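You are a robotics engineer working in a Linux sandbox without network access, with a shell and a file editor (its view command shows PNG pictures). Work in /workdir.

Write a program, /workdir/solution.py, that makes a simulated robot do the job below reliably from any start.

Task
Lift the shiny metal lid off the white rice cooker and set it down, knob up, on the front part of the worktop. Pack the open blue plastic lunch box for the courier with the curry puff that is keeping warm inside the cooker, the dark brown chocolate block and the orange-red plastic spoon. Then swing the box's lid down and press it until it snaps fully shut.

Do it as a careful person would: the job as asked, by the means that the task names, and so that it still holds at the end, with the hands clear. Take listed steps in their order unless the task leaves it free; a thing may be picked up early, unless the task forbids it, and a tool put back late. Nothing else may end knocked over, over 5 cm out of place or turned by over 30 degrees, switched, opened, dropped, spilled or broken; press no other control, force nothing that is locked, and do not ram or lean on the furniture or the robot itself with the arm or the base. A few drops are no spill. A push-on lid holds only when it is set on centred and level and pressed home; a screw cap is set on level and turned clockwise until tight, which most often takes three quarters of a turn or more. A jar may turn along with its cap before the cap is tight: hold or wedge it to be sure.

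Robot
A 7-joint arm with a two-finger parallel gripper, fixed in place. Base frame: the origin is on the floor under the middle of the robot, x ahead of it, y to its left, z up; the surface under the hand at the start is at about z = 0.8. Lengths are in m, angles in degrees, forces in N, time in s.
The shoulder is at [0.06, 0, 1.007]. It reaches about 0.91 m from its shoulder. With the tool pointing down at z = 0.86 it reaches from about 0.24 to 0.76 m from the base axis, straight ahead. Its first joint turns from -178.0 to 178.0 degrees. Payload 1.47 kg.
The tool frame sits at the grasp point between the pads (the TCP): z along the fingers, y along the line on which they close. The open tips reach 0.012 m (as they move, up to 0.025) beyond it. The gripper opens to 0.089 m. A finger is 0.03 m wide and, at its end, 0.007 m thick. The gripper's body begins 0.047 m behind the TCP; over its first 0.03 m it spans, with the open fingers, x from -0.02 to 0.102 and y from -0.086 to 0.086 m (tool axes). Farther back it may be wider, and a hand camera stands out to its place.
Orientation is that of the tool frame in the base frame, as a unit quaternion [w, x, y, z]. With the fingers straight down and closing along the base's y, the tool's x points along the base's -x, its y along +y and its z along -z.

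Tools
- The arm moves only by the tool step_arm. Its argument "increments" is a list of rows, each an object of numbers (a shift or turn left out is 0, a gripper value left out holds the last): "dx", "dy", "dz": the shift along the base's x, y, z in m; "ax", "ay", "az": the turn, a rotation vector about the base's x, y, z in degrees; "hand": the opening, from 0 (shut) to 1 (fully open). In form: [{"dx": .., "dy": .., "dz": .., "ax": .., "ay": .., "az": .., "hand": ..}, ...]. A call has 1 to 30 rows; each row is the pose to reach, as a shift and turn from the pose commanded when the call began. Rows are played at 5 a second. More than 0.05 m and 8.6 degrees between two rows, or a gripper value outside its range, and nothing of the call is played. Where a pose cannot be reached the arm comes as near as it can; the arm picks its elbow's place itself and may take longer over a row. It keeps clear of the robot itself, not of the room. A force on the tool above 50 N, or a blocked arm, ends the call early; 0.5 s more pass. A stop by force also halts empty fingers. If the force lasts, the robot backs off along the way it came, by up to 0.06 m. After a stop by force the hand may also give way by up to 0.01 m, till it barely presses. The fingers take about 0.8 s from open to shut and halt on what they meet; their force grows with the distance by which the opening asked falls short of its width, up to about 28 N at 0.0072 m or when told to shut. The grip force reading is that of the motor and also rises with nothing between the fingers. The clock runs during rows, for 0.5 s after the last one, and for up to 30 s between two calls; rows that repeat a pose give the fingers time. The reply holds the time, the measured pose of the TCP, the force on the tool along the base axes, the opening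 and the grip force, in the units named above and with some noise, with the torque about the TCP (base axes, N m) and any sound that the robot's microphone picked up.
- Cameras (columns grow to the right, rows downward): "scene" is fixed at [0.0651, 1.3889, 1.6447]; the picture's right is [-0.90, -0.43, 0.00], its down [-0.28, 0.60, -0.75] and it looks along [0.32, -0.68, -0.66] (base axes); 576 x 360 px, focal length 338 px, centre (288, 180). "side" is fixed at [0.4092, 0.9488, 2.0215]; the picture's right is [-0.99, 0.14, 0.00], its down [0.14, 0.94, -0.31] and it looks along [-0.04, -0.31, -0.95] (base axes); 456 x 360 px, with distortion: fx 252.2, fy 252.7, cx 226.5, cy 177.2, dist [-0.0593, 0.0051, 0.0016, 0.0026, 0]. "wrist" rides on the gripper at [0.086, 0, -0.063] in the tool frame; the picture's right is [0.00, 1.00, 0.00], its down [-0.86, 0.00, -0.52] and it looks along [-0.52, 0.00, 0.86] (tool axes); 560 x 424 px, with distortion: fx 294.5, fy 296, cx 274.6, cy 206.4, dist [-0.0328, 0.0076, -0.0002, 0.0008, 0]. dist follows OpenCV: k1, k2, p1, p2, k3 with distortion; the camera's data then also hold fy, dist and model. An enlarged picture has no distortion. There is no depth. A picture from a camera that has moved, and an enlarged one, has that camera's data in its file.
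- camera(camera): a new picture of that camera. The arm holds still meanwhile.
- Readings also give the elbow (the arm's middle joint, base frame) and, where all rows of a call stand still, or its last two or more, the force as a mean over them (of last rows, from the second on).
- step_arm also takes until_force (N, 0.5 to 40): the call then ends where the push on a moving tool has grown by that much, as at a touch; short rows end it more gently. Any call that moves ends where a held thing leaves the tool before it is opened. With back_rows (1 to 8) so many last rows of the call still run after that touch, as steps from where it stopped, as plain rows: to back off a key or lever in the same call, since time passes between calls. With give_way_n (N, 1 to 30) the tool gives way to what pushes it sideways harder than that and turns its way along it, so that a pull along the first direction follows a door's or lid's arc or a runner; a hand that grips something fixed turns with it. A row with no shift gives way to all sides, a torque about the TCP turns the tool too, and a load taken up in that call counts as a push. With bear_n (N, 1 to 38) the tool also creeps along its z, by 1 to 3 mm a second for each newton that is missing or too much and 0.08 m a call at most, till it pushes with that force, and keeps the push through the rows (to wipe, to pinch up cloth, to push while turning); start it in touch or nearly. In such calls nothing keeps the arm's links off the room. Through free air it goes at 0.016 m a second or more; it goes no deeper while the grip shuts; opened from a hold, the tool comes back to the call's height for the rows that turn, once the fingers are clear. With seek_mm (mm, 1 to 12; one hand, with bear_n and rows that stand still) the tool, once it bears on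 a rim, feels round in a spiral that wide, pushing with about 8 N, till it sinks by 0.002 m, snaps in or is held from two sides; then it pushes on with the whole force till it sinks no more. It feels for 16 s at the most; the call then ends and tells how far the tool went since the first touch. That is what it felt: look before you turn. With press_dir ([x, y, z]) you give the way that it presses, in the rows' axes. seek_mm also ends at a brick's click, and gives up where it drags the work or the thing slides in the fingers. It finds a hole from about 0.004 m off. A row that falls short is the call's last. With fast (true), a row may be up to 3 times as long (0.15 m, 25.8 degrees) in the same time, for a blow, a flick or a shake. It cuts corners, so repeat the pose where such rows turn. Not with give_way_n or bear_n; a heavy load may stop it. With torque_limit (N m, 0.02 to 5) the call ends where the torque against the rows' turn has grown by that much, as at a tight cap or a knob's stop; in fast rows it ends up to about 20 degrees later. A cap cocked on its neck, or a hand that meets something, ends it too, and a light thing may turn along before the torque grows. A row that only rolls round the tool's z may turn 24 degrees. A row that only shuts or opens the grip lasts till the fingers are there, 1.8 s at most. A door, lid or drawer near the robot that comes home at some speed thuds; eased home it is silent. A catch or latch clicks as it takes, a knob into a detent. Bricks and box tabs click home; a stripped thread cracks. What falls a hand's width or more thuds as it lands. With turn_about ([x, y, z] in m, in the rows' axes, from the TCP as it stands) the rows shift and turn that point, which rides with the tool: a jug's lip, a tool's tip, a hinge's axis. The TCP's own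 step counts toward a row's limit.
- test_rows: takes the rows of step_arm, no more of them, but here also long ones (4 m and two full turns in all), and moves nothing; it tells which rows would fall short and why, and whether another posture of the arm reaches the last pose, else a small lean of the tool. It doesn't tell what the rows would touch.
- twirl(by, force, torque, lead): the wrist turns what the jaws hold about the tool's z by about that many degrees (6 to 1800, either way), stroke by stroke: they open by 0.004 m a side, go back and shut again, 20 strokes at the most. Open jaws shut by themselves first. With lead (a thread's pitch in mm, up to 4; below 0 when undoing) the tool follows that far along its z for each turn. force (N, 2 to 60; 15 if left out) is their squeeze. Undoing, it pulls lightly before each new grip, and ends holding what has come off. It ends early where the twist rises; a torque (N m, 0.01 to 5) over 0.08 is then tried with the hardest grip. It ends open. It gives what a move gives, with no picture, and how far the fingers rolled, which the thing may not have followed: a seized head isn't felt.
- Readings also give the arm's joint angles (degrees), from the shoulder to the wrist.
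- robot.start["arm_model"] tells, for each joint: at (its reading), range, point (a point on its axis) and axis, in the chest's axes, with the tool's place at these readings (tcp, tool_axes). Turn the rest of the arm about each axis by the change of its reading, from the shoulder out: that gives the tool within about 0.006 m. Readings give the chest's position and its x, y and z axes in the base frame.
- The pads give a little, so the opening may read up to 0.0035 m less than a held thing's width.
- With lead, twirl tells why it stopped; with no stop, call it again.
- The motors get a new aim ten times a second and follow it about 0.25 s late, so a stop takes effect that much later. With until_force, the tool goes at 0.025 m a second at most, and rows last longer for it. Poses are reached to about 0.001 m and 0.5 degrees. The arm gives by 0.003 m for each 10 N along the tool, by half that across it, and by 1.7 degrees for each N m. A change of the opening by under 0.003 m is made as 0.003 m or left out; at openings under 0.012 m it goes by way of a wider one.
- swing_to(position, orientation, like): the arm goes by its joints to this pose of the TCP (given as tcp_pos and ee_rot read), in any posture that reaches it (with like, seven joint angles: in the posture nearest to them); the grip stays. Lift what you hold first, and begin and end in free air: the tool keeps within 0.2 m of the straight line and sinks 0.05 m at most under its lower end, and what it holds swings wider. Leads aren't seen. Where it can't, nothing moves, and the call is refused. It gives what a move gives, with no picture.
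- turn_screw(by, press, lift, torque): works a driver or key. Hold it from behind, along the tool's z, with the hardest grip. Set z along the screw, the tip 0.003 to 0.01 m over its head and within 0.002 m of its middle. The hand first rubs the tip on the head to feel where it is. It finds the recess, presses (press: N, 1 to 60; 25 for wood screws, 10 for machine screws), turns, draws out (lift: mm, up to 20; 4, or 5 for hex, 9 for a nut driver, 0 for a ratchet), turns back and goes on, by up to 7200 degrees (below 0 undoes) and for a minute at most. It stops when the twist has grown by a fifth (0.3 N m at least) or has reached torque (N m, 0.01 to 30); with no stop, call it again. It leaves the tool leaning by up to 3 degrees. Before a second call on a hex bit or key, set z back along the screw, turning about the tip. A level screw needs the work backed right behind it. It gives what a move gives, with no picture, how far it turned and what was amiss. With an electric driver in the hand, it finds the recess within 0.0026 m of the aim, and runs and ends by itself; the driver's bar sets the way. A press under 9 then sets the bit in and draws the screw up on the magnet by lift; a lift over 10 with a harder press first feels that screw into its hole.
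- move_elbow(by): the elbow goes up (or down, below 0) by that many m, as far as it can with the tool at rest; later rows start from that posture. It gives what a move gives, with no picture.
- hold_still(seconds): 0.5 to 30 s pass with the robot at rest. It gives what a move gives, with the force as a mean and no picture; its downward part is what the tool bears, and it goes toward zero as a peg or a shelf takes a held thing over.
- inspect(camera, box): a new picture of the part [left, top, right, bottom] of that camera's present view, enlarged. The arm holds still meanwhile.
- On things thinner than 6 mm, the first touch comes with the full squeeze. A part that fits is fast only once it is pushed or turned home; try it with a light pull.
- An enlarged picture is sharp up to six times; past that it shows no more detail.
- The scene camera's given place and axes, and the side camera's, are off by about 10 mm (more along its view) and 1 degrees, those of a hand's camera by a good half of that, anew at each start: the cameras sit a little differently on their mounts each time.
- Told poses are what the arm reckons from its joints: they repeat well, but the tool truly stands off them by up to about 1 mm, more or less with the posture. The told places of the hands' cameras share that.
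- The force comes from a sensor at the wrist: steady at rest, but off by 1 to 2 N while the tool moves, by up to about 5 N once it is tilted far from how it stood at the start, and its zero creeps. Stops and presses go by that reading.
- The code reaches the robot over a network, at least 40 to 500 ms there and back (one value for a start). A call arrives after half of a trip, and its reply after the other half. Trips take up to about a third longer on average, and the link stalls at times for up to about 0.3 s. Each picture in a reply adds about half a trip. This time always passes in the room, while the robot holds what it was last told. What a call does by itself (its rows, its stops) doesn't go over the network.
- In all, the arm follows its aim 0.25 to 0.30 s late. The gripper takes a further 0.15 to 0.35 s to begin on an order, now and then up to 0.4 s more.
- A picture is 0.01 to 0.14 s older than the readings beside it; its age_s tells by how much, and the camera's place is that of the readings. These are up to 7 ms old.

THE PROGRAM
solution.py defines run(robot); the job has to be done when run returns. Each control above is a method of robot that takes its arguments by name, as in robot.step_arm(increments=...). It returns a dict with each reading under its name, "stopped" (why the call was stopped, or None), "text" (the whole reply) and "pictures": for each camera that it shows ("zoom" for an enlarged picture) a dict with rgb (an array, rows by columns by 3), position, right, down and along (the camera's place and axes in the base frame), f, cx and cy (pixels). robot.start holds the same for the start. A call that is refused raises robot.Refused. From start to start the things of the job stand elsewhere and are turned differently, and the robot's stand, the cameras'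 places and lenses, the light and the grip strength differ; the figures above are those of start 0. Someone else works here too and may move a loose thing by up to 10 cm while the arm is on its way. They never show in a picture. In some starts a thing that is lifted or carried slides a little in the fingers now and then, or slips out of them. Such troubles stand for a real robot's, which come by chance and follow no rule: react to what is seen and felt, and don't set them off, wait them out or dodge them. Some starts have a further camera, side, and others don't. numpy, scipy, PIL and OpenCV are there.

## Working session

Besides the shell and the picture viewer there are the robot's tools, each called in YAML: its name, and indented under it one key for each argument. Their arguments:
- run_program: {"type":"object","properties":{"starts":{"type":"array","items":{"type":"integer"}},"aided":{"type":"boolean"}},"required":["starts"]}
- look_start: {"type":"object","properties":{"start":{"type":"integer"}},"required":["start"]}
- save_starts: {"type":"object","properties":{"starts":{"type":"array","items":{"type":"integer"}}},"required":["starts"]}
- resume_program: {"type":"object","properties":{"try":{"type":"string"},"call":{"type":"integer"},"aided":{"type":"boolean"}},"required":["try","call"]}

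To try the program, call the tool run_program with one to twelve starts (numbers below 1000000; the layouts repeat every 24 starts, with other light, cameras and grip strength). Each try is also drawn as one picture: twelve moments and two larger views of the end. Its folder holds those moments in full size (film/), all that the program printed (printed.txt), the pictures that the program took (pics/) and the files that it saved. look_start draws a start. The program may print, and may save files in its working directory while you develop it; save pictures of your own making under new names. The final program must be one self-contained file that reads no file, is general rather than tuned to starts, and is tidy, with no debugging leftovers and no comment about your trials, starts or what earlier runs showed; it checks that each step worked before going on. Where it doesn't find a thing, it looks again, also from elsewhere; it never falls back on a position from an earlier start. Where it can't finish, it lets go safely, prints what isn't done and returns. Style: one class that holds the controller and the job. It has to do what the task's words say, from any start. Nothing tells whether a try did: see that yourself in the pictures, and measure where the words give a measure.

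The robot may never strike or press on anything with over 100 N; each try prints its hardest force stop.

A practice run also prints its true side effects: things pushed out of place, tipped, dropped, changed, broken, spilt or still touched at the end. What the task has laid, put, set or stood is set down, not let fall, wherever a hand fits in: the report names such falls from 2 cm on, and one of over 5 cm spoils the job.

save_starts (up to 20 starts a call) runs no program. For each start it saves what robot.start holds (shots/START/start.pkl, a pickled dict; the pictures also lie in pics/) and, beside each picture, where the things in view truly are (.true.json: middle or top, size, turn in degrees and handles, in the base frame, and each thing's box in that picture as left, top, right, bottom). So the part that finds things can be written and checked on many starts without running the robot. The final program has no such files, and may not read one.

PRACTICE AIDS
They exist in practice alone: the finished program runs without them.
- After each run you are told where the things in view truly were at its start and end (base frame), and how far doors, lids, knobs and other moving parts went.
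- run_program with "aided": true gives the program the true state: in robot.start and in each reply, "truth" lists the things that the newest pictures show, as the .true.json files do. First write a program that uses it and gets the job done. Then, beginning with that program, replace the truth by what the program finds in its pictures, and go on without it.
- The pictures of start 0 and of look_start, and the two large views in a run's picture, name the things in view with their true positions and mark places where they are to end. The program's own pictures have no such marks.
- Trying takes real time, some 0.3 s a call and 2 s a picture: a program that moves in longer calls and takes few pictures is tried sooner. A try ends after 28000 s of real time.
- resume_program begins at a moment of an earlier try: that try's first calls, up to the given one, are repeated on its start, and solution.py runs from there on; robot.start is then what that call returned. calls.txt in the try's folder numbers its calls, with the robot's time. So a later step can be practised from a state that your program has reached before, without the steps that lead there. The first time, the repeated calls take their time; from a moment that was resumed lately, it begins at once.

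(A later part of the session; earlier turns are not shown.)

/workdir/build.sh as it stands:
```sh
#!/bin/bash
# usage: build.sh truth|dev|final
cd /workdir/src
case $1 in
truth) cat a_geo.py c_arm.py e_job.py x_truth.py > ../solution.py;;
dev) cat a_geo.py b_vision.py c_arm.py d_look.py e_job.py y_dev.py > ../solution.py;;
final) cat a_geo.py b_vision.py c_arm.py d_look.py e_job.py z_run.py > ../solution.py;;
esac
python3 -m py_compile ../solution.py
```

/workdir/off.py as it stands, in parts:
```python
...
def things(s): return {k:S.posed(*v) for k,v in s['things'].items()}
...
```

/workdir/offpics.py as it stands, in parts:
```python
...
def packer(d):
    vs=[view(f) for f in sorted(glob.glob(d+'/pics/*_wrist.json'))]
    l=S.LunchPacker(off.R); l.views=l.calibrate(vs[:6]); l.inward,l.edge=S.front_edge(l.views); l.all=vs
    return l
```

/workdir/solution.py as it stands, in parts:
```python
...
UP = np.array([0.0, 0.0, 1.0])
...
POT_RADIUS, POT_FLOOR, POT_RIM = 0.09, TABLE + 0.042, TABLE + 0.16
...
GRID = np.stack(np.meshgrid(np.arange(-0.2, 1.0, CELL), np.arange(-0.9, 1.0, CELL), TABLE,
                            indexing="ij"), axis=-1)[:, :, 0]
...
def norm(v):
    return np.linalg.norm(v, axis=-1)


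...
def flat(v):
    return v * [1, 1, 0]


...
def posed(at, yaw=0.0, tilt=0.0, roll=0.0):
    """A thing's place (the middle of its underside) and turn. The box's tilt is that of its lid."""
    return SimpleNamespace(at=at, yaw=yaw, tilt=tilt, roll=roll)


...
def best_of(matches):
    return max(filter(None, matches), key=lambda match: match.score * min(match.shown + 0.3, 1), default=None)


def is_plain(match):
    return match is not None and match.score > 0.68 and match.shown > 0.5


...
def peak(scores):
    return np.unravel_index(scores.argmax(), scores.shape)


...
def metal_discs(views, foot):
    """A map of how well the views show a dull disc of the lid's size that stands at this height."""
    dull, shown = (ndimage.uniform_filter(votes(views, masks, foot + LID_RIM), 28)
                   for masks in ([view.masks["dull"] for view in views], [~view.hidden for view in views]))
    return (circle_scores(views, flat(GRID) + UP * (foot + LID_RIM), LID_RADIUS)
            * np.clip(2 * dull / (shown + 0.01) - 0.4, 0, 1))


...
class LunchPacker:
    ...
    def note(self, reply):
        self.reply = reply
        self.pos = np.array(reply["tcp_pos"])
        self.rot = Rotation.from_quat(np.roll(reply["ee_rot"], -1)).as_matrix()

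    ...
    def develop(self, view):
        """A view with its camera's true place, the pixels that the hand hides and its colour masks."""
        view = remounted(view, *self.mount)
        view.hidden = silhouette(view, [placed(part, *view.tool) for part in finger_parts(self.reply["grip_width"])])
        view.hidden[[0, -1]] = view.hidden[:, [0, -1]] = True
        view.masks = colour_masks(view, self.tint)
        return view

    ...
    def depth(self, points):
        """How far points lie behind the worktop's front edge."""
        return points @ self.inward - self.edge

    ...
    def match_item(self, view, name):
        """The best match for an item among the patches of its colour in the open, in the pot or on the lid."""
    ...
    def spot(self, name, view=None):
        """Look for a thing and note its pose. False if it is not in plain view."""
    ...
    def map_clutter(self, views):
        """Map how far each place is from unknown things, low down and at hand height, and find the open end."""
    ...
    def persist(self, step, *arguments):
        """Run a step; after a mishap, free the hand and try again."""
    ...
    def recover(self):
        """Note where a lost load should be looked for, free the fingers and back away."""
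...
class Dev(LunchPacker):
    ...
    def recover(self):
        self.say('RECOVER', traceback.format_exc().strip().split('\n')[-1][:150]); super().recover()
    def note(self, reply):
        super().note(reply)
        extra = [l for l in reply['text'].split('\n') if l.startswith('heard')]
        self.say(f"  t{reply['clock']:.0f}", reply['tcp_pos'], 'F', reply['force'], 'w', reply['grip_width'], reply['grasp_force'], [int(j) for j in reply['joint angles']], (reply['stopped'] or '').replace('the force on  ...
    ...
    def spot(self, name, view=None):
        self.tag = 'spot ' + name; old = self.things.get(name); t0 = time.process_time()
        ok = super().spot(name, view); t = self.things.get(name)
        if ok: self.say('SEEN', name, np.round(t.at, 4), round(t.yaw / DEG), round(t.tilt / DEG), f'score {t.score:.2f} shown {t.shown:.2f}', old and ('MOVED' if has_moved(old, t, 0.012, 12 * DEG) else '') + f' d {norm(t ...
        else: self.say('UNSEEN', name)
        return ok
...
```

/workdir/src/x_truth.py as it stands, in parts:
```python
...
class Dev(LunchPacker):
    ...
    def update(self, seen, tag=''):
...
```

View /workdir/runs/053_start181/film.png

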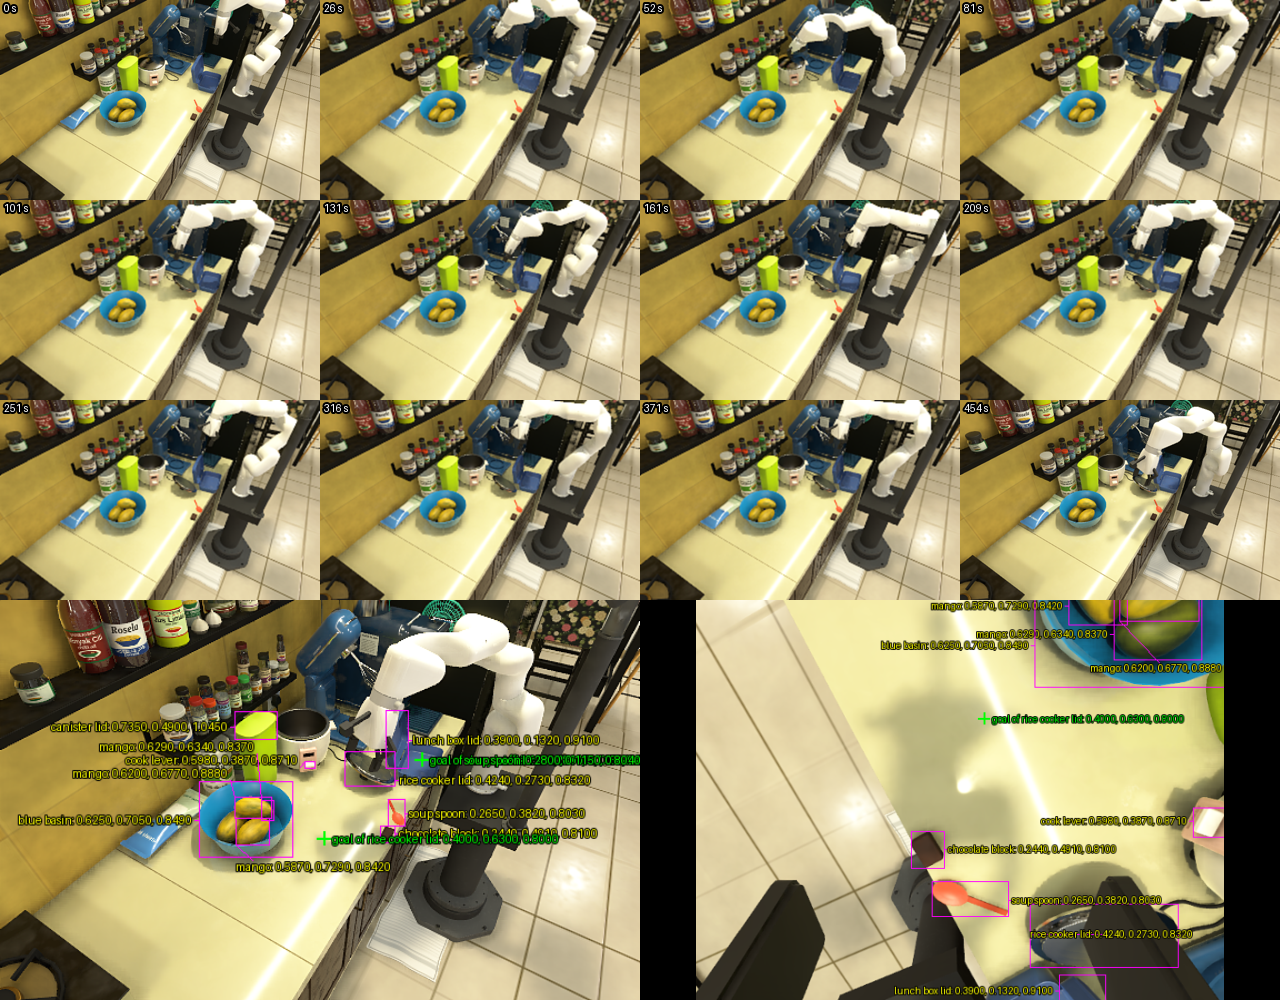

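```bash
cd /workdir
cat dropper_lid.py; sed -n 34,48p runs/052_start305/calls.txt; echo; grep -n "" runs/047_start181/calls.txt | sed -n 28,44p; echo; sed -n 26,40p runs/053_start181/calls.txt; ls runs/047_start181 runs/048_start167; head -3 runs/052_start305/calls.txt
```

```text
class Letting:
    """Practice only: opens the hand once as the lid passes a given distance from the cooker."""
    def __init__(self, robot):
        self.inner, self.owner, self.done = robot, None, False
        rng = np.random.default_rng(int(robot.start['pictures']['wrist']['rgb'].sum()) % 100000)
        self.d = rng.uniform(0.09, 0.21)
        self.slow = round(self.d, 3) not in (0.091, 0.182, 0.140)
        if self.slow: self.d = rng.uniform(0.1, 0.13)
    def __getattr__(self, k):
        return getattr(self.inner, k)
    def step_arm(self, increments, **kw):
        o = self.owner
        if o and o.load and o.load.name == 'lid' and not self.done and 'dx' in increments[0]:
            for k, r in enumerate(increments):
                at = o.pos + [r['dx'], r['dy'], r['dz']] + o.rot @ o.load.foot
                if norm(flat(at - o.things['cooker'].at)) > self.d:
                    self.done = True
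                    rows = increments[:k] + [dict(x, hand=0.7) for x in increments[k:k + 2]]
                    if self.slow: rows = increments[:k + 1] + [r, r, dict(r, hand=0.7)]
                    o.note(self.inner.step_arm(increments=rows + rows[-1:] * 2))
                    o.opening = 0.7 * FULL_OPENING
                    print(f'released on purpose at d {self.d:.3f}')
                    raise RuntimeError('released')
        return self.inner.step_arm(increments=increments, **kw)

class Dropper(Dev):
    def run(self):
        try:
            self.persist(self.survey)
            try:
                self.move_lid()
            except RuntimeError as e:
                self.recover()
            self.find('lid')
            lid = self.things['lid']; print('found', np.round(lid.at, 3), round(lid.tilt / DEG), round(lid.score, 2))
            self.persist(self.move_lid)
            print('lid done')
        except RuntimeError as e:
            print('END', e)
        finally:
            pickle.dump(self.shots, open('shots.pkl', 'wb'))

def run(robot):
    r = Letting(robot); r.owner = Dropper(r); r.owner.run()
34 73.7 s step_arm
35 77.5 s step_arm
36 78.9 s swing_to
37 79.2 s camera
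38 82.7 s step_arm
39 83.0 s camera
40 87.5 s step_arm
41 87.8 s camera
42 92.3 s step_arm
43 92.7 s camera
44 96.7 s step_arm
45 99.6 s step_arm
46 99.9 s camera
47 104.4 s step_arm
48 107.5 s step_arm

28:28 63.6 s step_arm
29:29 67.0 s step_arm
30:30 68.9 s hold_still
31:31 71.7 s step_arm
32:32 75.5 s step_arm
33:33 75.9 s camera
34:34 79.7 s step_arm
35:35 80.1 s camera
36:36 84.5 s step_arm
37:37 87.6 s step_arm
38:38 90.0 s swing_to
39:39 90.5 s camera
40:40 94.4 s step_arm
41:41 97.4 s step_arm
42:42 99.8 s swing_to
43:43 100.2 s camera
44:44 104.4 s step_arm

26 59.3 s step_arm
27 61.3 s step_arm
28 63.1 s step_arm
29 66.9 s step_arm
30 68.8 s hold_still
31 71.6 s step_arm
32 75.5 s step_arm
33 77.0 s swing_to
34 77.5 s camera
35 80.8 s step_arm
36 81.3 s camera
37 85.3 s step_arm
38 88.1 s step_arm
39 90.2 s swing_to
40 90.7 s camera
runs/047_start181:
calls.txt
film
film.png
pics
printed.txt
solution.py

runs/048_start167:
calls.txt
film
film.png
log.txt
maps.pkl
pics
printed.txt
shots.pkl
solution.py
1 1.6 s step_arm
2 3.2 s step_arm
3 7.1 s swing_to
```

```bash
cd /workdir && cat > mkstate.py <<'E'
# usage: mkstate.py RUN_DIR [whole]  -> solution.py = dev build that continues from the state surveyed in that try
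import sys,os,pickle,zlib,base64,subprocess,numpy as np
subprocess.run(['./build.sh','dev'])
import solution as S, offpics as O, off
d=sys.argv[1]; l=O.packer(d)
views=l.views
discs=S.metal_discs(views,S.LID_SEAT)*(l.depth(S.GRID)>0.1)*(S.norm(S.GRID-l.shoulder)<S.REACH)
l.things['cooker']=S.posed(S.flat(S.GRID[S.peak(discs)])+S.UP*S.LID_SEAT)
assert l.spot('lid',l.develop(l.all[6])); l.things['cooker']=S.posed(l.things['lid'].at)
views=views+[l.develop(l.all[7])]
for n in('chocolate','spoon'):
    m=S.best_of([l.match_item(v,n) for v in views])
    if S.is_plain(m): l.things[n]=S.posed(m.at,m.yaw)
l.map_clutter(views); del l.things['lid']
st={k:getattr(l,k) for k in('mount','tint','inward','edge','open_end')}
st['room'],st['headroom']=l.room.astype(np.float16),l.headroom.astype(np.float16)
st['things']={k:(t.at,t.yaw,t.tilt) for k,t in l.things.items()}
cam=dict(off.START['pictures']['wrist']); cam['rgb']=np.zeros((8,8,3),np.uint8)
st['start']={k:off.START[k] for k in('arm_model','chest position','tcp_pos','ee_rot','grip_width','text','clock','force','grasp_force','joint angles')}
st['start'].update(pictures={'wrist':cam},stopped=None)
open('solution.py','a').write(f"\nSTATE={base64.b64encode(zlib.compress(pickle.dumps(st)))!r}\nWHOLE={len(sys.argv)>2}\n"+open('resumer.py').read())
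print({k:np.round(v[0],3) for k,v in st['things'].items()})
E
cat > resumer.py <<'E'
import zlib, base64
class Proxy:
    def __init__(self, robot, start): self.inner, self.start = robot, start
    def __getattr__(self, k): return getattr(self.inner, k)

class Resumed(Dev):
    def survey(self):
        pass
    def go_on(self, st):
        self.note(self.robot.hold_still(seconds=0.5))
        self.opening = self.reply['grip_width']
        for k in ('mount', 'tint', 'inward', 'edge', 'open_end'): setattr(self, k, st[k])
        self.room, self.headroom = st['room'].astype(float), st['headroom'].astype(float)
        self.things = {k: posed(*v) for k, v in st['things'].items()}
        pickle.dump((self.room, self.headroom, self.inward, self.edge), open('maps.pkl', 'wb'))
        self.last_places['curry puff'] = flat(self.things['cooker'].at) + UP * POT_FLOOR
        self.load = SimpleNamespace(name='lid', width=1.0)
        self.recover()
        if WHOLE: return self.run()
        try:
            self.persist(self.move_lid); print('lid done')
        except RuntimeError as e:
            print('END', e)
        finally:
            pickle.dump(self.shots, open('shots.pkl', 'wb'))

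def run(robot):
    st = pickle.loads(zlib.decompress(base64.b64decode(STATE)))
    Resumed(Proxy(robot, st['start'])).go_on(st)
E
python3 mkstate.py runs/052_start305; sed -n 26,34p runs/052_start305/calls.txt; ls -la solution.py
```

```text
{'box': array([0.516, 0.013, 0.8  ]), 'cooker': array([ 0.732, -0.314,  0.954]), 'chocolate': array([ 0.711, -0.034,  0.8  ]), 'spoon': array([0.724, 0.135, 0.8  ])}
26 55.4 s step_arm
27 55.8 s camera
28 60.0 s step_arm
29 62.5 s step_arm
30 64.4 s step_arm
31 66.1 s step_arm
32 69.2 s step_arm
33 71.0 s hold_still
34 73.7 s step_arm
-rw-r--r-- 1 agent agent 257436 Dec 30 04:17 solution.py
```

resume_program:
  try: "runs/052_start305"
  call: 33

```text
start 305: the program ran to its end; ended at 194 s after 54 calls; force stops 0; side effects: none; picture: runs/054_start305/film.png
truly, at the start (base frame, m): rice cooker lid middle [0.732, -0.315, 0.982], turned 180.0 degrees; worktop top [0.764, 0.127, 0.8], turned 135.0 degrees; lunch box top [0.517, 0.013, 0.804], turned -103.0 degrees; chocolate block middle [0.71, -0.034, 0.81], turned 164.0 degrees; soup spoon middle [0.723, 0.135, 0.803], turned -82.0 degrees; lunch box lid middle [0.626, -0.012, 0.91], turned to 105.0 degrees (shut 0.0, open 105.0); lunch box middle [0.517, 0.013, 0.821], turned -103.0 degrees
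truly, at the end (base frame, m): rice cooker lid middle [0.391, -0.185, 0.828], turned 159.0 degrees; worktop top [0.764, 0.127, 0.8], turned 135.0 degrees; lunch box top [0.518, 0.014, 0.804], turned -104.0 degrees; chocolate block middle [0.71, -0.034, 0.81], turned 164.0 degrees; soup spoon middle [0.723, 0.135, 0.803], turned -82.0 degrees; lunch box lid middle [0.626, -0.013, 0.91], turned to 105.0 degrees (shut 0.0, open 105.0); mixer whisk middle [0.457, -0.387, 1.078], turned to 0.0 degrees (shut 0.0, open 360.0); lunch box middle [0.518, 0.014, 0.822], turned -104.0 degrees; water temperature dial middle [0.152, -0.421, 1.165], turned to 0.0 degrees (shut 0.0, open 240.0); dispenser tap middle [0.185, -0.454, 1.231], turned to 0.0 degrees (shut 0.0, open 60.0); cook lever middle [0.732, -0.185, 0.871], turned to -0.0 degrees (shut 0.0, open 16.0); mixer head middle [0.586, -0.516, 1.142], turned to 52.0 degrees (shut 0.0, open 52.0); rice cooker pot middle [0.732, -0.315, 0.899], turned -180.0 degrees; rice cooker cord middle [0.647, -0.395, 0.812]
truly, parts that move: lunch box lid turns from 0 (shut) to 105 (open) degrees: 105 at the start, 105 to 105 on the way, 105 at the end; mixer whisk turns from 0 (shut) to 360 (open) degrees: -0 at the start, -0 to -0 on the way, 0 at the end; water temperature dial turns from 0 (shut) to 240 (open) degrees: 0 at the start, 0 to 0 on the way, 0 at the end; dispenser tap turns from 0 (shut) to 60 (open) degrees: 0 at the start, 0 to 0 on the way, 0 at the end; cook lever turns from 0 (shut) to 16 (open) degrees: -0 at the start, -0 to -0 on the way, -0 at the end; mixer head turns from 0 (shut) to 52 (open) degrees: 52 at the start, 52 to 52 on the way, 52 at the end
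move_lid: stopped in row 8: the held thing left the tool; the commanded pose is now the measured one
lid done
```

```bash
cd /workdir && cut -c1-190 runs/054_start305/log.txt
```

```text
  t0 [0.3555, 0.3984, 1.1379] F [0.0, 0.0, 0.0] w 0.0887 0.1 [53, 5, 0, 82, 0, 92, -126] 
PIC 0 start
  t72 [0.5793, -0.2251, 1.0411] F [-0.4, 0.5, 0.1] w 0.0 20.3 [-15, -3, -4, 120, -25, 33, 42] 
RECOVER NoneType: None
  t74 [0.5793, -0.2251, 1.041] F [-0.4, 0.5, 0.1] w 0.0 20.5 [-15, -3, -4, 120, -25, 33, 42] 
  t77 [0.5793, -0.2251, 1.0411] F [-0.2, 0.6, 0.2] w 0.0888 0.0 [-15, -3, -4, 120, -25, 33, 42] 
PLAN plan_view cost 0.1 [ 0.525 -0.198  1.043] r 0.51 yaw,lean [ -7.  -1. -19.] 0.1s
  t80 [0.525, -0.1969, 1.0426] F [0.0, 0.6, 0.1] w 0.0888 0.1 [-8, -9, -12, 120, -5, 49, 11] 
  t82 [0.5248, -0.1968, 1.0431] F [0.1, 0.6, 0.2] w 0.0888 0.0 [-21, -9, 0, 120, -2, 49, 8] 
TRAVEL 0.3s None
PIC 1 survey
UNSEEN lid
PLAN plan_view cost 0.1 [ 0.518 -0.195  1.132] r 0.50 yaw,lean [ -3.  -1. -20.] 0.1s
  t85 [0.5181, -0.1952, 1.1315] F [-0.1, 0.6, 0.2] w 0.0888 0.0 [-20, -11, -1, 109, -1, 62, 4] 
TRAVEL 0.2s None
PIC 2 spot lid
UNSEEN lid
PLAN plan_view cost 0.0 [0.452 0.008 1.133] r 0.39 yaw,lean [  0.   1. -20.] 0.1s
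  t90 [0.4523, 0.0078, 1.1327] F [0.1, 0.4, 0.2] w 0.0888 0.0 [-7, -31, 5, 125, 5, 67, -4] 
TRAVEL 0.2s None
PIC 3 spot lid
UNSEEN lid
PLAN plan_view cost 0.0 [ 0.669 -0.031  1.133] r 0.61 yaw,lean [ -1.  -1. -19.] 0.1s
  t95 [0.6686, -0.0311, 1.1324] F [0.0, 0.4, 0.2] w 0.0888 0.0 [-8, 11, 7, 82, -2, 67, 2] 
TRAVEL 0.3s None
PIC 4 spot lid
UNSEEN lid
PLAN plan_view cost 0.0 [ 0.366 -0.133  1.133] r 0.33 yaw,lean [ -1.  -1. -19.] 0.1s
  t99 [0.4969, -0.1146, 1.1338] F [0.4, 0.4, 0.1] w 0.0888 0.0 [-14, -19, 0, 115, 0, 64, 1] 
  t102 [0.367, -0.1334, 1.1325] F [0.1, 0.5, 0.2] w 0.0888 0.1 [-21, -42, -1, 131, -1, 71, 2] 
TRAVEL 0.4s None
PIC 5 spot lid
UNSEEN lid
PLAN plan_view cost 0.0 [0.622 0.119 1.132] r 0.57 yaw,lean [  0.  -0. -20.] 0.1s
  t106 [0.5198, -0.0374, 1.1332] F [0.1, 0.6, 0.2] w 0.0888 0.1 [-11, -18, 6, 114, 1, 64, 0] 
  t109 [0.6214, 0.1182, 1.1324] F [0.1, 0.3, 0.3] w 0.0888 0.0 [-2, 3, 15, 92, -1, 64, 0] 
  t111 [0.6218, 0.1191, 1.1325] F [0.3, 0.4, 0.1] w 0.0888 0.0 [12, 3, 0, 92, 0, 64, 0] 
TRAVEL 0.4s None
PIC 6 spot lid
UNSEEN lid
PLAN plan_lid_spot cost 33.7 [ 0.398 -0.184  0.856] r 0.38 yaw,lean [ 50. -17.  14.] 0.4s
PLAN plan_lid_spot cost 33.7 [ 0.401 -0.183  0.857] r 0.39 yaw,lean [ 49. -26.  22.] 0.4s
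PLAN plan_lid_spot cost 33.7 [ 0.403 -0.182  0.856] r 0.39 yaw,lean [ 49. -34.  29.] 0.4s
PLAN plan_knob_grasp cost 37.5 [ 0.583 -0.216  0.918] r 0.57 yaw,lean [-23. -14. -33.] 1.2s
  t118 [0.5956, -0.0484, 1.0467] F [-0.1, 0.5, 0.2] w 0.0888 0.0 [3, -6, -6, 120, -15, 40, 25] 
  t121 [0.5374, -0.1702, 1.0073] F [-0.4, 0.6, 0.1] w 0.0888 0.1 [-9, -12, -6, 135, -37, 30, 57] 
TRAVEL 0.6s None
  t123 [0.5374, -0.1703, 1.0074] F [-0.2, 0.7, 0.3] w 0.0708 0.1 [-9, -12, -6, 135, -37, 30, 57] 
  t129 [0.5808, -0.2142, 0.9224] F [-0.3, 0.7, 0.3] w 0.0708 0.1 [-12, 6, -9, 129, -48, 16, 66] 
  t130 [0.5825, -0.2172, 0.9176] F [-0.2, 0.7, 0.3] w 0.0708 0.0 [-13, 7, -9, 128, -48, 15, 66] 
  t133 [0.5825, -0.2168, 0.9175] F [-0.1, 0.6, 0.3] w 0.0356 28.6 [-13, 7, -9, 128, -48, 16, 67] 
  t134 [0.5823, -0.2158, 0.9478] F [-0.3, 0.7, -1.4] w 0.0356 28.0 [-13, 3, -8, 128, -42, 19, 60] 
PLAN plan_lid_spot cost 33.7 [ 0.4   -0.183  0.857] r 0.39 yaw,lean [ 49. -26.  22.] 0.4s
  t138 [0.4226, -0.1503, 0.9819] F [-0.1, 0.6, 0.4] w 0.0 22.7 [-12, -35, -5, 158, -39, 30, 57] stopped in row 8: the held thing left the tool
RECOVER RuntimeError: stopped in row 8: the held thing left the tool; the commanded pose is now the measured one
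  t140 [0.4225, -0.1502, 0.9819] F [-0.2, 0.6, 0.1] w 0.0 22.4 [-12, -35, -5, 158, -39, 30, 57] 
  t142 [0.4225, -0.1502, 0.9819] F [-0.2, 0.7, 0.0] w 0.0888 0.1 [-12, -35, -5, 158, -39, 30, 57] 
PLAN plan_view cost 0.0 [ 0.364 -0.127  1.043] r 0.33 yaw,lean [  1.   0. -20.] 0.1s
  t145 [0.3642, -0.1273, 1.0425] F [0.1, 0.4, 0.2] w 0.0888 0.1 [4, -49, -20, 147, -21, 61, 17] 
  t147 [0.3642, -0.1273, 1.0425] F [0.1, 0.5, 0.3] w 0.0888 0.1 [4, -49, -20, 147, -21, 61, 17] 
TRAVEL 0.1s None
PIC 7 spot lid
SEEN lid [ 0.462 -0.192  0.8  ] 0 0 score 1.03 shown 1.00 None 0.4s
PLAN plan_lid_spot cost 33.5 [ 0.392 -0.186  0.856] r 0.38 yaw,lean [ 45.  14. -14.] 0.4s
PLAN plan_lid_spot cost 33.5 [ 0.389 -0.187  0.857] r 0.38 yaw,lean [ 46.  24. -24.] 0.4s
PLAN plan_lid_spot cost 31.1 [ 0.394 -0.185  0.854] r 0.38 yaw,lean [-0. -0. -6.] 0.4s
PLAN plan_knob_grasp cost 33.9 [ 0.461 -0.192  0.854] r 0.44 yaw,lean [-0.  0. -6.] 1.2s
  t152 [0.4516, -0.1856, 0.9638] F [-0.2, 0.2, 0.3] w 0.0888 0.0 [11, -13, -34, 130, -9, 55, 7] 
  t154 [0.4509, -0.1866, 0.9631] F [0.0, 0.2, 0.4] w 0.0888 0.0 [-25, -10, 0, 130, 0, 54, 0] 
TRAVEL 0.1s None
  t156 [0.4509, -0.1864, 0.9629] F [0.0, 0.2, 0.3] w 0.0708 0.2 [-25, -10, 0, 130, 0, 54, 0] 
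PIC 8 spot lid
SEEN lid [ 0.463 -0.191  0.812] 0 0 score 0.88 shown 1.00 MOVED d 12 0.6s
PLAN plan_lid_spot cost 33.5 [ 0.392 -0.186  0.856] r 0.38 yaw,lean [ 45.  14. -14.] 0.4s
PLAN plan_lid_spot cost 33.5 [ 0.389 -0.187  0.857] r 0.38 yaw,lean [ 46.  24. -24.] 0.4s
PLAN plan_lid_spot cost 31.1 [ 0.394 -0.185  0.854] r 0.38 yaw,lean [-0. -0. -6.] 0.4s
PLAN plan_knob_grasp cost 33.9 [ 0.462 -0.191  0.866] r 0.45 yaw,lean [ 0. -0. -6.] 1.3s
  t161 [0.4522, -0.1862, 0.9753] F [0.0, 0.3, 0.1] w 0.0708 0.1 [-25, -11, 0, 129, 0, 56, 0] 
TRAVEL 0.1s None
  t162 [0.4522, -0.1861, 0.9752] F [0.0, 0.4, 0.1] w 0.0708 0.0 [-25, -11, 0, 129, 0, 56, 0] 
PIC 9 spot lid
SEEN lid [ 0.464 -0.192  0.812] 0 0 score 0.97 shown 1.00  d 1 0.6s
  t166 [0.4588, -0.1891, 0.9219] F [0.0, 0.1, 0.3] w 0.0708 0.0 [-25, -6, 0, 133, 0, 47, 0] 
PIC 10 spot lid
SEEN lid [ 0.465 -0.192  0.812] 0 0 score 0.91 shown 1.00  d 1 0.6s
  t171 [0.4639, -0.1918, 0.8653] F [0.3, 0.1, 0.3] w 0.0708 0.0 [-24, 0, 0, 136, 0, 36, 0] 
  t173 [0.4639, -0.1919, 0.8656] F [-0.1, 0.3, 0.2] w 0.0352 27.8 [-24, 0, 0, 136, 0, 36, 0] 
  t175 [0.4634, -0.1922, 0.8955] F [0.0, 0.2, -1.4] w 0.0352 27.7 [-24, -3, 0, 134, 0, 42, 0] 
PLAN plan_lid_spot cost 31.1 [ 0.394 -0.185  0.854] r 0.38 yaw,lean [ 0.  0. -6.] 0.4s
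  t178 [0.3946, -0.1847, 0.91] F [0.1, 0.3, -1.3] w 0.0352 28.0 [-26, -17, -2, 146, 0, 44, 0] 
TRAVEL 0.1s lid
  t180 [0.3932, -0.1843, 0.9106] F [0.1, 0.2, -1.3] w 0.0352 28.3 [-26, -17, -2, 146, -1, 44, 1] 
  t183 [0.3941, -0.185, 0.8642] F [-0.1, 0.3, -1.3] w 0.0352 28.0 [-26, -11, -2, 149, 0, 35, 0] stopped in row 12: touch
  t184 [0.3941, -0.1854, 0.8629] F [0.0, 0.2, -1.4] w 0.0352 28.0 [-26, -11, -2, 149, 0, 35, 0] stopped in row 3: touch
  t186 [0.3941, -0.1856, 0.8631] F [0.2, 0.2, 0.1] w 0.0552 0.0 [-26, -11, -2, 149, 0, 35, 0] 
  t188 [0.3921, -0.1844, 0.9634] F [0.0, 0.3, 0.2] w 0.0552 0.1 [-26, -21, -2, 140, -1, 54, 0] 
  t191 [0.3922, -0.1844, 0.9635] F [0.0, 0.3, 0.3] w 0.0888 0.1 [-26, -21, -2, 140, -1, 54, 0] 
PLAN plan_view cost 0.0 [ 0.344 -0.154  1.043] r 0.32 yaw,lean [ -1.  -1. -19.] 0.1s
  t194 [0.3435, -0.1531, 1.043] F [-0.1, 0.5, 0.3] w 0.0888 0.1 [-22, -47, -4, 148, -5, 59, 6] 
TRAVEL 0.1s None
PIC 11 spot lid
SEEN lid [ 0.391 -0.185  0.8  ] 0 0 score 1.14 shown 1.00  d 4 0.5s
```

View /workdir/runs/054_start305/film.png

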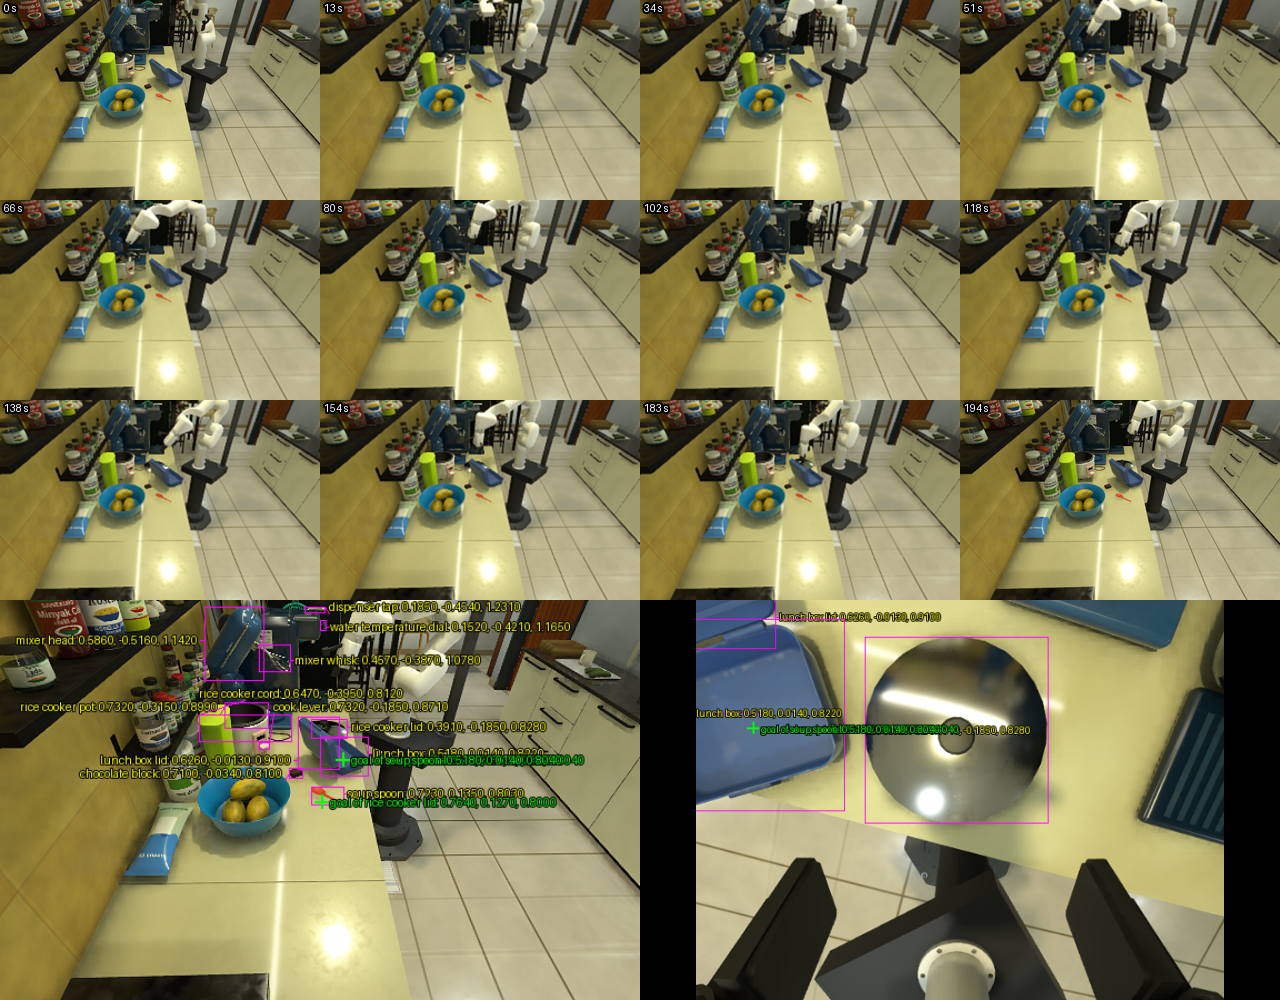

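```bash
cd /workdir; python3 mkstate.py runs/047_start181; for d in runs/048* runs/050*; do echo $d $(grep -m1 -n hold_still $d/calls.txt) $(head -2 $d/printed.txt | cut -c1-50); done
```

```text
{'box': array([0.283, 0.119, 0.8  ]), 'cooker': array([0.69 , 0.296, 0.954]), 'chocolate': array([0.242, 0.492, 0.8  ]), 'spoon': array([0.266, 0.382, 0.8  ])}
runs/048_start167 28:28 56.2 s hold_still released on purpose at d 0.091 False False
runs/048_start168 33:33 63.5 s hold_still released on purpose at d 0.182 False False
runs/048_start169 30:30 60.6 s hold_still released on purpose at d 0.187 True True
runs/048_start170 33:33 76.1 s hold_still released on purpose at d 0.185 False False
runs/048_start171 30:30 70.7 s hold_still released on purpose at d 0.101 False False
runs/048_start172 32:32 66.7 s hold_still True True
runs/048_start173 33:33 65.6 s hold_still released on purpose at d 0.100 False False
runs/048_start174 31:31 65.1 s hold_still released on purpose at d 0.123 False False
runs/048_start175 32:32 63.6 s hold_still released on purpose at d 0.181 False True
runs/048_start176 32:32 62.5 s hold_still released on purpose at d 0.205 True True
runs/048_start177 33:33 72.6 s hold_still released on purpose at d 0.103 False False
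runs/048_start178 32:32 67.1 s hold_still released on purpose at d 0.140 False False
runs/050_start167 29:29 57.0 s hold_still released on purpose at d 0.103 END cannot find the lid
runs/050_start168 33:33 63.5 s hold_still released on purpose at d 0.103 END cannot find the lid
runs/050_start169 30:30 60.1 s hold_still released on purpose at d 0.112 END cannot find the lid
runs/050_start173 32:32 64.2 s hold_still released on purpose at d 0.116 END cannot find the lid
runs/050_start174 31:31 64.9 s hold_still released on purpose at d 0.110 found [ 0.566 -0.135 0.96 ] 0 1.05
runs/050_start178 32:32 66.0 s hold_still released on purpose at d 0.140 END cannot find the lid
```

resume_program:
  try: "runs/047_start181"
  call: 30

```text
start 181: the program ran to its end; ended at 179 s after 41 calls; force stops 0; side effects: none; picture: runs/055_start181/film.png
truly, at the start (base frame, m): rice cooker lid middle [0.69, 0.295, 0.982], turned -135.0 degrees; worktop top [0.4, 0.63, 0.8], turned 180.0 degrees; lunch box top [0.284, 0.119, 0.804], turned -83.0 degrees; chocolate block middle [0.244, 0.491, 0.81], turned 94.0 degrees; soup spoon middle [0.265, 0.382, 0.803], turned 131.0 degrees; lunch box lid middle [0.395, 0.132, 0.91], turned to 105.0 degrees (shut 0.0, open 105.0); mixer whisk middle [0.547, 0.05, 1.078], turned to -0.0 degrees (shut 0.0, open 360.0); dispenser tap middle [0.402, -0.19, 1.231], turned to 0.0 degrees (shut 0.0, open 60.0); lunch box middle [0.284, 0.119, 0.821], turned -83.0 degrees
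truly, at the end (base frame, m): rice cooker lid middle [0.44, 0.485, 0.828], turned 23.0 degrees; worktop top [0.4, 0.63, 0.8], turned 180.0 degrees; lunch box top [0.284, 0.119, 0.804], turned -83.0 degrees; chocolate block middle [0.244, 0.491, 0.81], turned 94.0 degrees; soup spoon middle [0.265, 0.382, 0.803], turned 131.0 degrees; lunch box lid middle [0.395, 0.132, 0.91], turned to 105.0 degrees (shut 0.0, open 105.0); cook lever middle [0.598, 0.387, 0.871], turned to -0.0 degrees (shut 0.0, open 16.0); canister lid middle [0.735, 0.49, 1.045], turned 180.0 degrees; rice cooker pot middle [0.69, 0.295, 0.899], turned -135.0 degrees; green canister middle [0.735, 0.49, 0.92], turned 180.0 degrees; rice cooker middle [0.687, 0.298, 0.875], turned -135.0 degrees; mango middle [0.62, 0.677, 0.888], turned -160.0 degrees; mango middle [0.629, 0.634, 0.837], turned 165.0 degrees; mango middle [0.587, 0.729, 0.842], turned -92.0 degrees; blue basin middle [0.625, 0.705, 0.849], turned 180.0 degrees; lunch box middle [0.284, 0.119, 0.821], turned -83.0 degrees
truly, parts that move: lunch box lid turns from 0 (shut) to 105 (open) degrees: 105 at the start, 105 to 105 on the way, 105 at the end; mixer whisk turns from 0 (shut) to 360 (open) degrees: -0 at the start, -0 to -0 on the way, -0 at the end; dispenser tap turns from 0 (shut) to 60 (open) degrees: 0 at the start, 0 to 0 on the way, 0 at the end; mixer head turns from 0 (shut) to 52 (open) degrees: 52 at the start, 52 to 52 on the way, 52 at the end; cook lever turns from 0 (shut) to 16 (open) degrees: -0 at the start, -0 to -0 on the way, -0 at the end
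lid done
```

```bash
cd /workdir && cut -c1-170 runs/055_start181/log.txt | tail -22; python3 mkstate.py runs/048_start167
```

```text
TRAVEL 0.7s None
  t135 [0.4479, 0.2679, 1.0023] F [0.4, -0.8, -0.2] w 0.0709 0.2 [44, -17, -2, 140, -46, 36, 75] 
  t140 [0.5148, 0.2681, 0.921] F [0.5, -1.0, 0.1] w 0.0709 0.1 [37, 1, -4, 134, -62, 22, 87] 
  t142 [0.5168, 0.2685, 0.9171] F [0.4, -0.7, 0.0] w 0.0709 0.1 [37, 1, -4, 133, -64, 22, 89] 
  t144 [0.517, 0.2681, 0.9173] F [0.6, -0.7, 0.2] w 0.0356 27.7 [37, 1, -4, 133, -64, 21, 89] 
  t146 [0.5167, 0.2685, 0.9465] F [0.6, -0.4, -1.7] w 0.0356 28.2 [37, -1, -4, 133, -56, 24, 81] 
PLAN plan_lid_spot cost 9.3 [0.434 0.487 0.857] r 0.61 yaw,lean [112. -31. -13.] 0.5s
  t151 [0.454, 0.3082, 0.9821] F [0.6, -0.7, -2.0] w 0.0356 28.3 [46, -7, -1, 132, -43, 39, 19] 
  t155 [0.3929, 0.3727, 0.9564] F [0.3, -1.0, -1.6] w 0.0356 27.9 [54, 0, 5, 125, -42, 51, -47] 
  t158 [0.4348, 0.486, 0.9141] F [0.4, -0.7, -1.7] w 0.0356 27.9 [58, 25, 4, 97, -42, 57, -78] 
TRAVEL 1.2s lid
  t160 [0.4341, 0.4875, 0.9148] F [0.3, -0.5, -1.8] w 0.0356 27.8 [58, 26, 4, 96, -42, 58, -78] 
  t164 [0.4333, 0.4868, 0.8561] F [0.4, 0.1, -0.7] w 0.0356 27.4 [58, 30, 4, 98, -45, 52, -73] stopped in row 14: touch
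  t166 [0.4336, 0.4867, 0.8562] F [0.6, -0.4, -0.2] w 0.0551 0.0 [58, 30, 4, 98, -45, 52, -73] 
  t168 [0.4232, 0.4903, 0.954] F [0.2, -0.8, -0.3] w 0.0554 0.0 [58, 23, 6, 94, -41, 62, -80] 
  t170 [0.4229, 0.4899, 0.9525] F [0.7, -0.9, -0.2] w 0.0888 0.1 [58, 23, 6, 94, -41, 62, -80] 
PLAN plan_view cost 0.0 [0.402 0.438 1.043] r 0.56 yaw,lean [ -1.  -0. -19.] 0.1s
  t175 [0.4121, 0.4621, 0.9527] F [0.6, -0.9, -0.3] w 0.0888 0.0 [54, 12, 3, 109, -24, 46, -32] 
  t178 [0.4027, 0.4375, 1.0436] F [0.7, -0.5, 0.0] w 0.0888 0.0 [49, 0, 2, 110, 0, 50, 0] 
TRAVEL 0.7s None
PIC 8 spot lid
SEEN lid [0.44  0.486 0.8  ] 0 0 score 1.07 shown 1.00  d 1 0.4s
{'box': array([0.42 , 0.148, 0.8  ]), 'cooker': array([0.74 , 0.294, 0.954]), 'chocolate': array([0.451, 0.548, 0.8  ]), 'spoon': array([0.406, 0.674, 0.8  ])}
```

resume_program:
  try: "runs/048_start167"
  call: 28

```text
start 167: the program ran to its end; ended at 137 s after 36 calls; force stops 0; side effects: none; picture: runs/056_start167/film.png
truly, at the start (base frame, m): rice cooker lid middle [0.74, 0.295, 0.982], turned -135.0 degrees; worktop top [0.45, 0.63, 0.8], turned 180.0 degrees; lunch box top [0.419, 0.146, 0.804], turned -172.0 degrees; chocolate block middle [0.448, 0.548, 0.81], turned -72.0 degrees; soup spoon middle [0.404, 0.671, 0.803], turned 41.0 degrees; lunch box lid middle [0.434, 0.035, 0.91], turned to 105.0 degrees (shut 0.0, open 105.0)
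truly, at the end (base frame, m): rice cooker lid middle [0.4, 0.395, 0.828], turned -57.0 degrees; worktop top [0.45, 0.63, 0.8], turned 180.0 degrees; lunch box top [0.419, 0.146, 0.804], turned -172.0 degrees; chocolate block middle [0.448, 0.548, 0.81], turned -72.0 degrees; soup spoon middle [0.404, 0.671, 0.803], turned 41.0 degrees; lunch box lid middle [0.434, 0.035, 0.91], turned to 105.0 degrees (shut 0.0, open 105.0); lunch box middle [0.419, 0.146, 0.821], turned -172.0 degrees; cook lever middle [0.648, 0.387, 0.871], turned to -0.0 degrees (shut 0.0, open 16.0); mixer whisk middle [0.597, 0.05, 1.078], turned to -0.0 degrees (shut 0.0, open 360.0); rice cooker pot middle [0.74, 0.295, 0.899], turned -135.0 degrees; rice cooker middle [0.737, 0.298, 0.875], turned -135.0 degrees; canister lid middle [0.785, 0.49, 1.045], turned 180.0 degrees
truly, parts that move: lunch box lid turns from 0 (shut) to 105 (open) degrees: 105 at the start, 105 to 105 on the way, 105 at the end; mixer whisk turns from 0 (shut) to 360 (open) degrees: -0 at the start, -0 to -0 on the way, -0 at the end; water temperature dial turns from 0 (shut) to 240 (open) degrees: 0 at the start, 0 to 0 on the way, 0 at the end; dispenser tap turns from 0 (shut) to 60 (open) degrees: 0 at the start, 0 to 0 on the way, 0 at the end; mixer head turns from 0 (shut) to 52 (open) degrees: 52 at the start, 52 to 52 on the way, 52 at the end; cook lever turns from 0 (shut) to 16 (open) degrees: -0 at the start, -0 to -0 on the way, -0 at the end
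lid done
```

```bash
cd /workdir && python3 mkstate.py runs/048_start168
```

```text
{'box': array([0.313, 0.315, 0.8  ]), 'cooker': array([0.689, 0.295, 0.954]), 'chocolate': array([0.272, 0.489, 0.8  ]), 'spoon': array([0.31 , 0.702, 0.8  ])}
```

resume_program:
  try: "runs/048_start168"
  call: 33

```text
start 168: the program ran to its end; ended at 225 s after 70 calls; force stops 0; side effects: none; picture: runs/057_start168/film.png
truly, at the start (base frame, m): rice cooker lid middle [0.69, 0.295, 0.982], turned -135.0 degrees; worktop top [0.4, 0.63, 0.8], turned 180.0 degrees; lunch box top [0.315, 0.314, 0.804], turned -126.0 degrees; chocolate block middle [0.273, 0.489, 0.81], turned -83.0 degrees; soup spoon middle [0.311, 0.701, 0.803], turned -48.0 degrees; lunch box lid middle [0.405, 0.248, 0.91], turned to 105.0 degrees (shut 0.0, open 105.0); lunch box middle [0.315, 0.314, 0.821], turned -126.0 degrees
truly, at the end (base frame, m): rice cooker lid middle [0.46, 0.505, 0.828], turned -115.0 degrees; worktop top [0.4, 0.63, 0.8], turned 180.0 degrees; curry puff middle [0.69, 0.286, 0.853], turned 180.0 degrees; lunch box top [0.315, 0.314, 0.804], turned -126.0 degrees; chocolate block middle [0.273, 0.489, 0.81], turned -83.0 degrees; soup spoon middle [0.311, 0.701, 0.803], turned -48.0 degrees; lunch box lid middle [0.405, 0.248, 0.91], turned to 105.0 degrees (shut 0.0, open 105.0); cook lever middle [0.598, 0.387, 0.871], turned to -0.0 degrees (shut 0.0, open 16.0); lunch box middle [0.315, 0.314, 0.821], turned -126.0 degrees; canister lid middle [0.735, 0.49, 1.045], turned 180.0 degrees; mango middle [0.621, 0.676, 0.888], turned -160.0 degrees; mango middle [0.629, 0.634, 0.837], turned 165.0 degrees; green canister middle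 [0.735, 0.49, 0.92], turned 180.0 degrees; rice cooker pot middle [0.69, 0.295, 0.899], turned -135.0 degrees; rice cooker middle [0.687, 0.298, 0.875], turned -135.0 degrees; mango middle [0.587, 0.729, 0.842], turned -92.0 degrees
truly, parts that move: lunch box lid turns from 0 (shut) to 105 (open) degrees: 105 at the start, 105 to 105 on the way, 105 at the end; mixer whisk turns from 0 (shut) to 360 (open) degrees: -0 at the start, -0 to -0 on the way, -0 at the end; water temperature dial turns from 0 (shut) to 240 (open) degrees: 0 at the start, 0 to 0 on the way, 0 at the end; dispenser tap turns from 0 (shut) to 60 (open) degrees: 0 at the start, 0 to 0 on the way, 0 at the end; mixer head turns from 0 (shut) to 52 (open) degrees: 52 at the start, 52 to 52 on the way, 52 at the end; cook lever turns from 0 (shut) to 16 (open) degrees: -0 at the start, -0 to -0 on the way, -0 at the end
move_lid: stopped in row 5: the held thing left the tool; the commanded pose is now the measured one
lid done
```

```bash
cd /workdir && python3 mkstate.py runs/048_start178
```

```text
{'box': array([0.402, 0.174, 0.8  ]), 'cooker': array([0.739, 0.246, 0.954]), 'chocolate': array([0.402, 0.393, 0.8  ]), 'spoon': array([0.35 , 0.621, 0.8  ])}
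```

resume_program:
  try: "runs/048_start178"
  call: 32

```text
start 178: the program ran to its end; ended at 157 s after 35 calls; force stops 0; side effects: none; picture: runs/058_start178/film.png
truly, at the start (base frame, m): rice cooker lid middle [0.74, 0.245, 0.982], turned -135.0 degrees; worktop top [0.45, 0.58, 0.8], turned 180.0 degrees; lunch box top [0.402, 0.173, 0.804], turned -122.0 degrees; chocolate block middle [0.402, 0.392, 0.81], turned 76.0 degrees; soup spoon middle [0.351, 0.621, 0.803], turned 54.0 degrees; lunch box lid middle [0.497, 0.114, 0.91], turned to 105.0 degrees (shut 0.0, open 105.0); lunch box middle [0.402, 0.173, 0.821], turned -122.0 degrees; cook lever middle [0.648, 0.337, 0.871], turned to -0.0 degrees (shut 0.0, open 16.0); mixer whisk middle [0.597, 0.0, 1.078], turned to -0.0 degrees (shut 0.0, open 360.0); canister lid middle [0.785, 0.44, 1.045], turned 180.0 degrees; rice cooker pot middle [0.74, 0.245, 0.899], turned -135.0 degrees; rice cooker middle [0.737, 0.248, 0.875], turned -135.0 degrees
truly, at the end (base frame, m): rice cooker lid middle [0.461, 0.525, 0.828], turned 88.0 degrees; worktop top [0.45, 0.58, 0.8], turned 180.0 degrees; lunch box top [0.402, 0.173, 0.804], turned -122.0 degrees; chocolate block middle [0.402, 0.392, 0.81], turned 76.0 degrees; soup spoon middle [0.351, 0.621, 0.803], turned 54.0 degrees; lunch box lid middle [0.497, 0.114, 0.91], turned to 105.0 degrees (shut 0.0, open 105.0); cook lever middle [0.648, 0.337, 0.871], turned to -0.0 degrees (shut 0.0, open 16.0); mango middle [0.671, 0.626, 0.888], turned -160.0 degrees; mango middle [0.679, 0.584, 0.837], turned 165.0 degrees; mango middle [0.637, 0.679, 0.842], turned -92.0 degrees; canister lid middle [0.785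, 0.44, 1.045], turned 180.0 degrees; blue basin middle [0.675, 0.655, 0.849], turned 180.0 degrees; lunch box middle [0.402, 0.173, 0.821], turned -122.0 degrees; green canister middle [0.785, 0.44, 0.92], turned 180.0 degrees; mango middle [0.711, 0.688, 0.842], turned -83.0 degrees; rice cooker pot middle [0.74, 0.245, 0.899], turned -135.0 degrees
truly, parts that move: lunch box lid turns from 0 (shut) to 105 (open) degrees: 105 at the start, 105 to 105 on the way, 105 at the end; cook lever turns from 0 (shut) to 16 (open) degrees: -0 at the start, -0 to -0 on the way, -0 at the end; mixer whisk turns from 0 (shut) to 360 (open) degrees: -0 at the start, -0 to -0 on the way, -0 at the end; mixer head turns from 0 (shut) to 52 (open) degrees: 52 at the start, 52 to 52 on the way, 52 at the end
lid done
```

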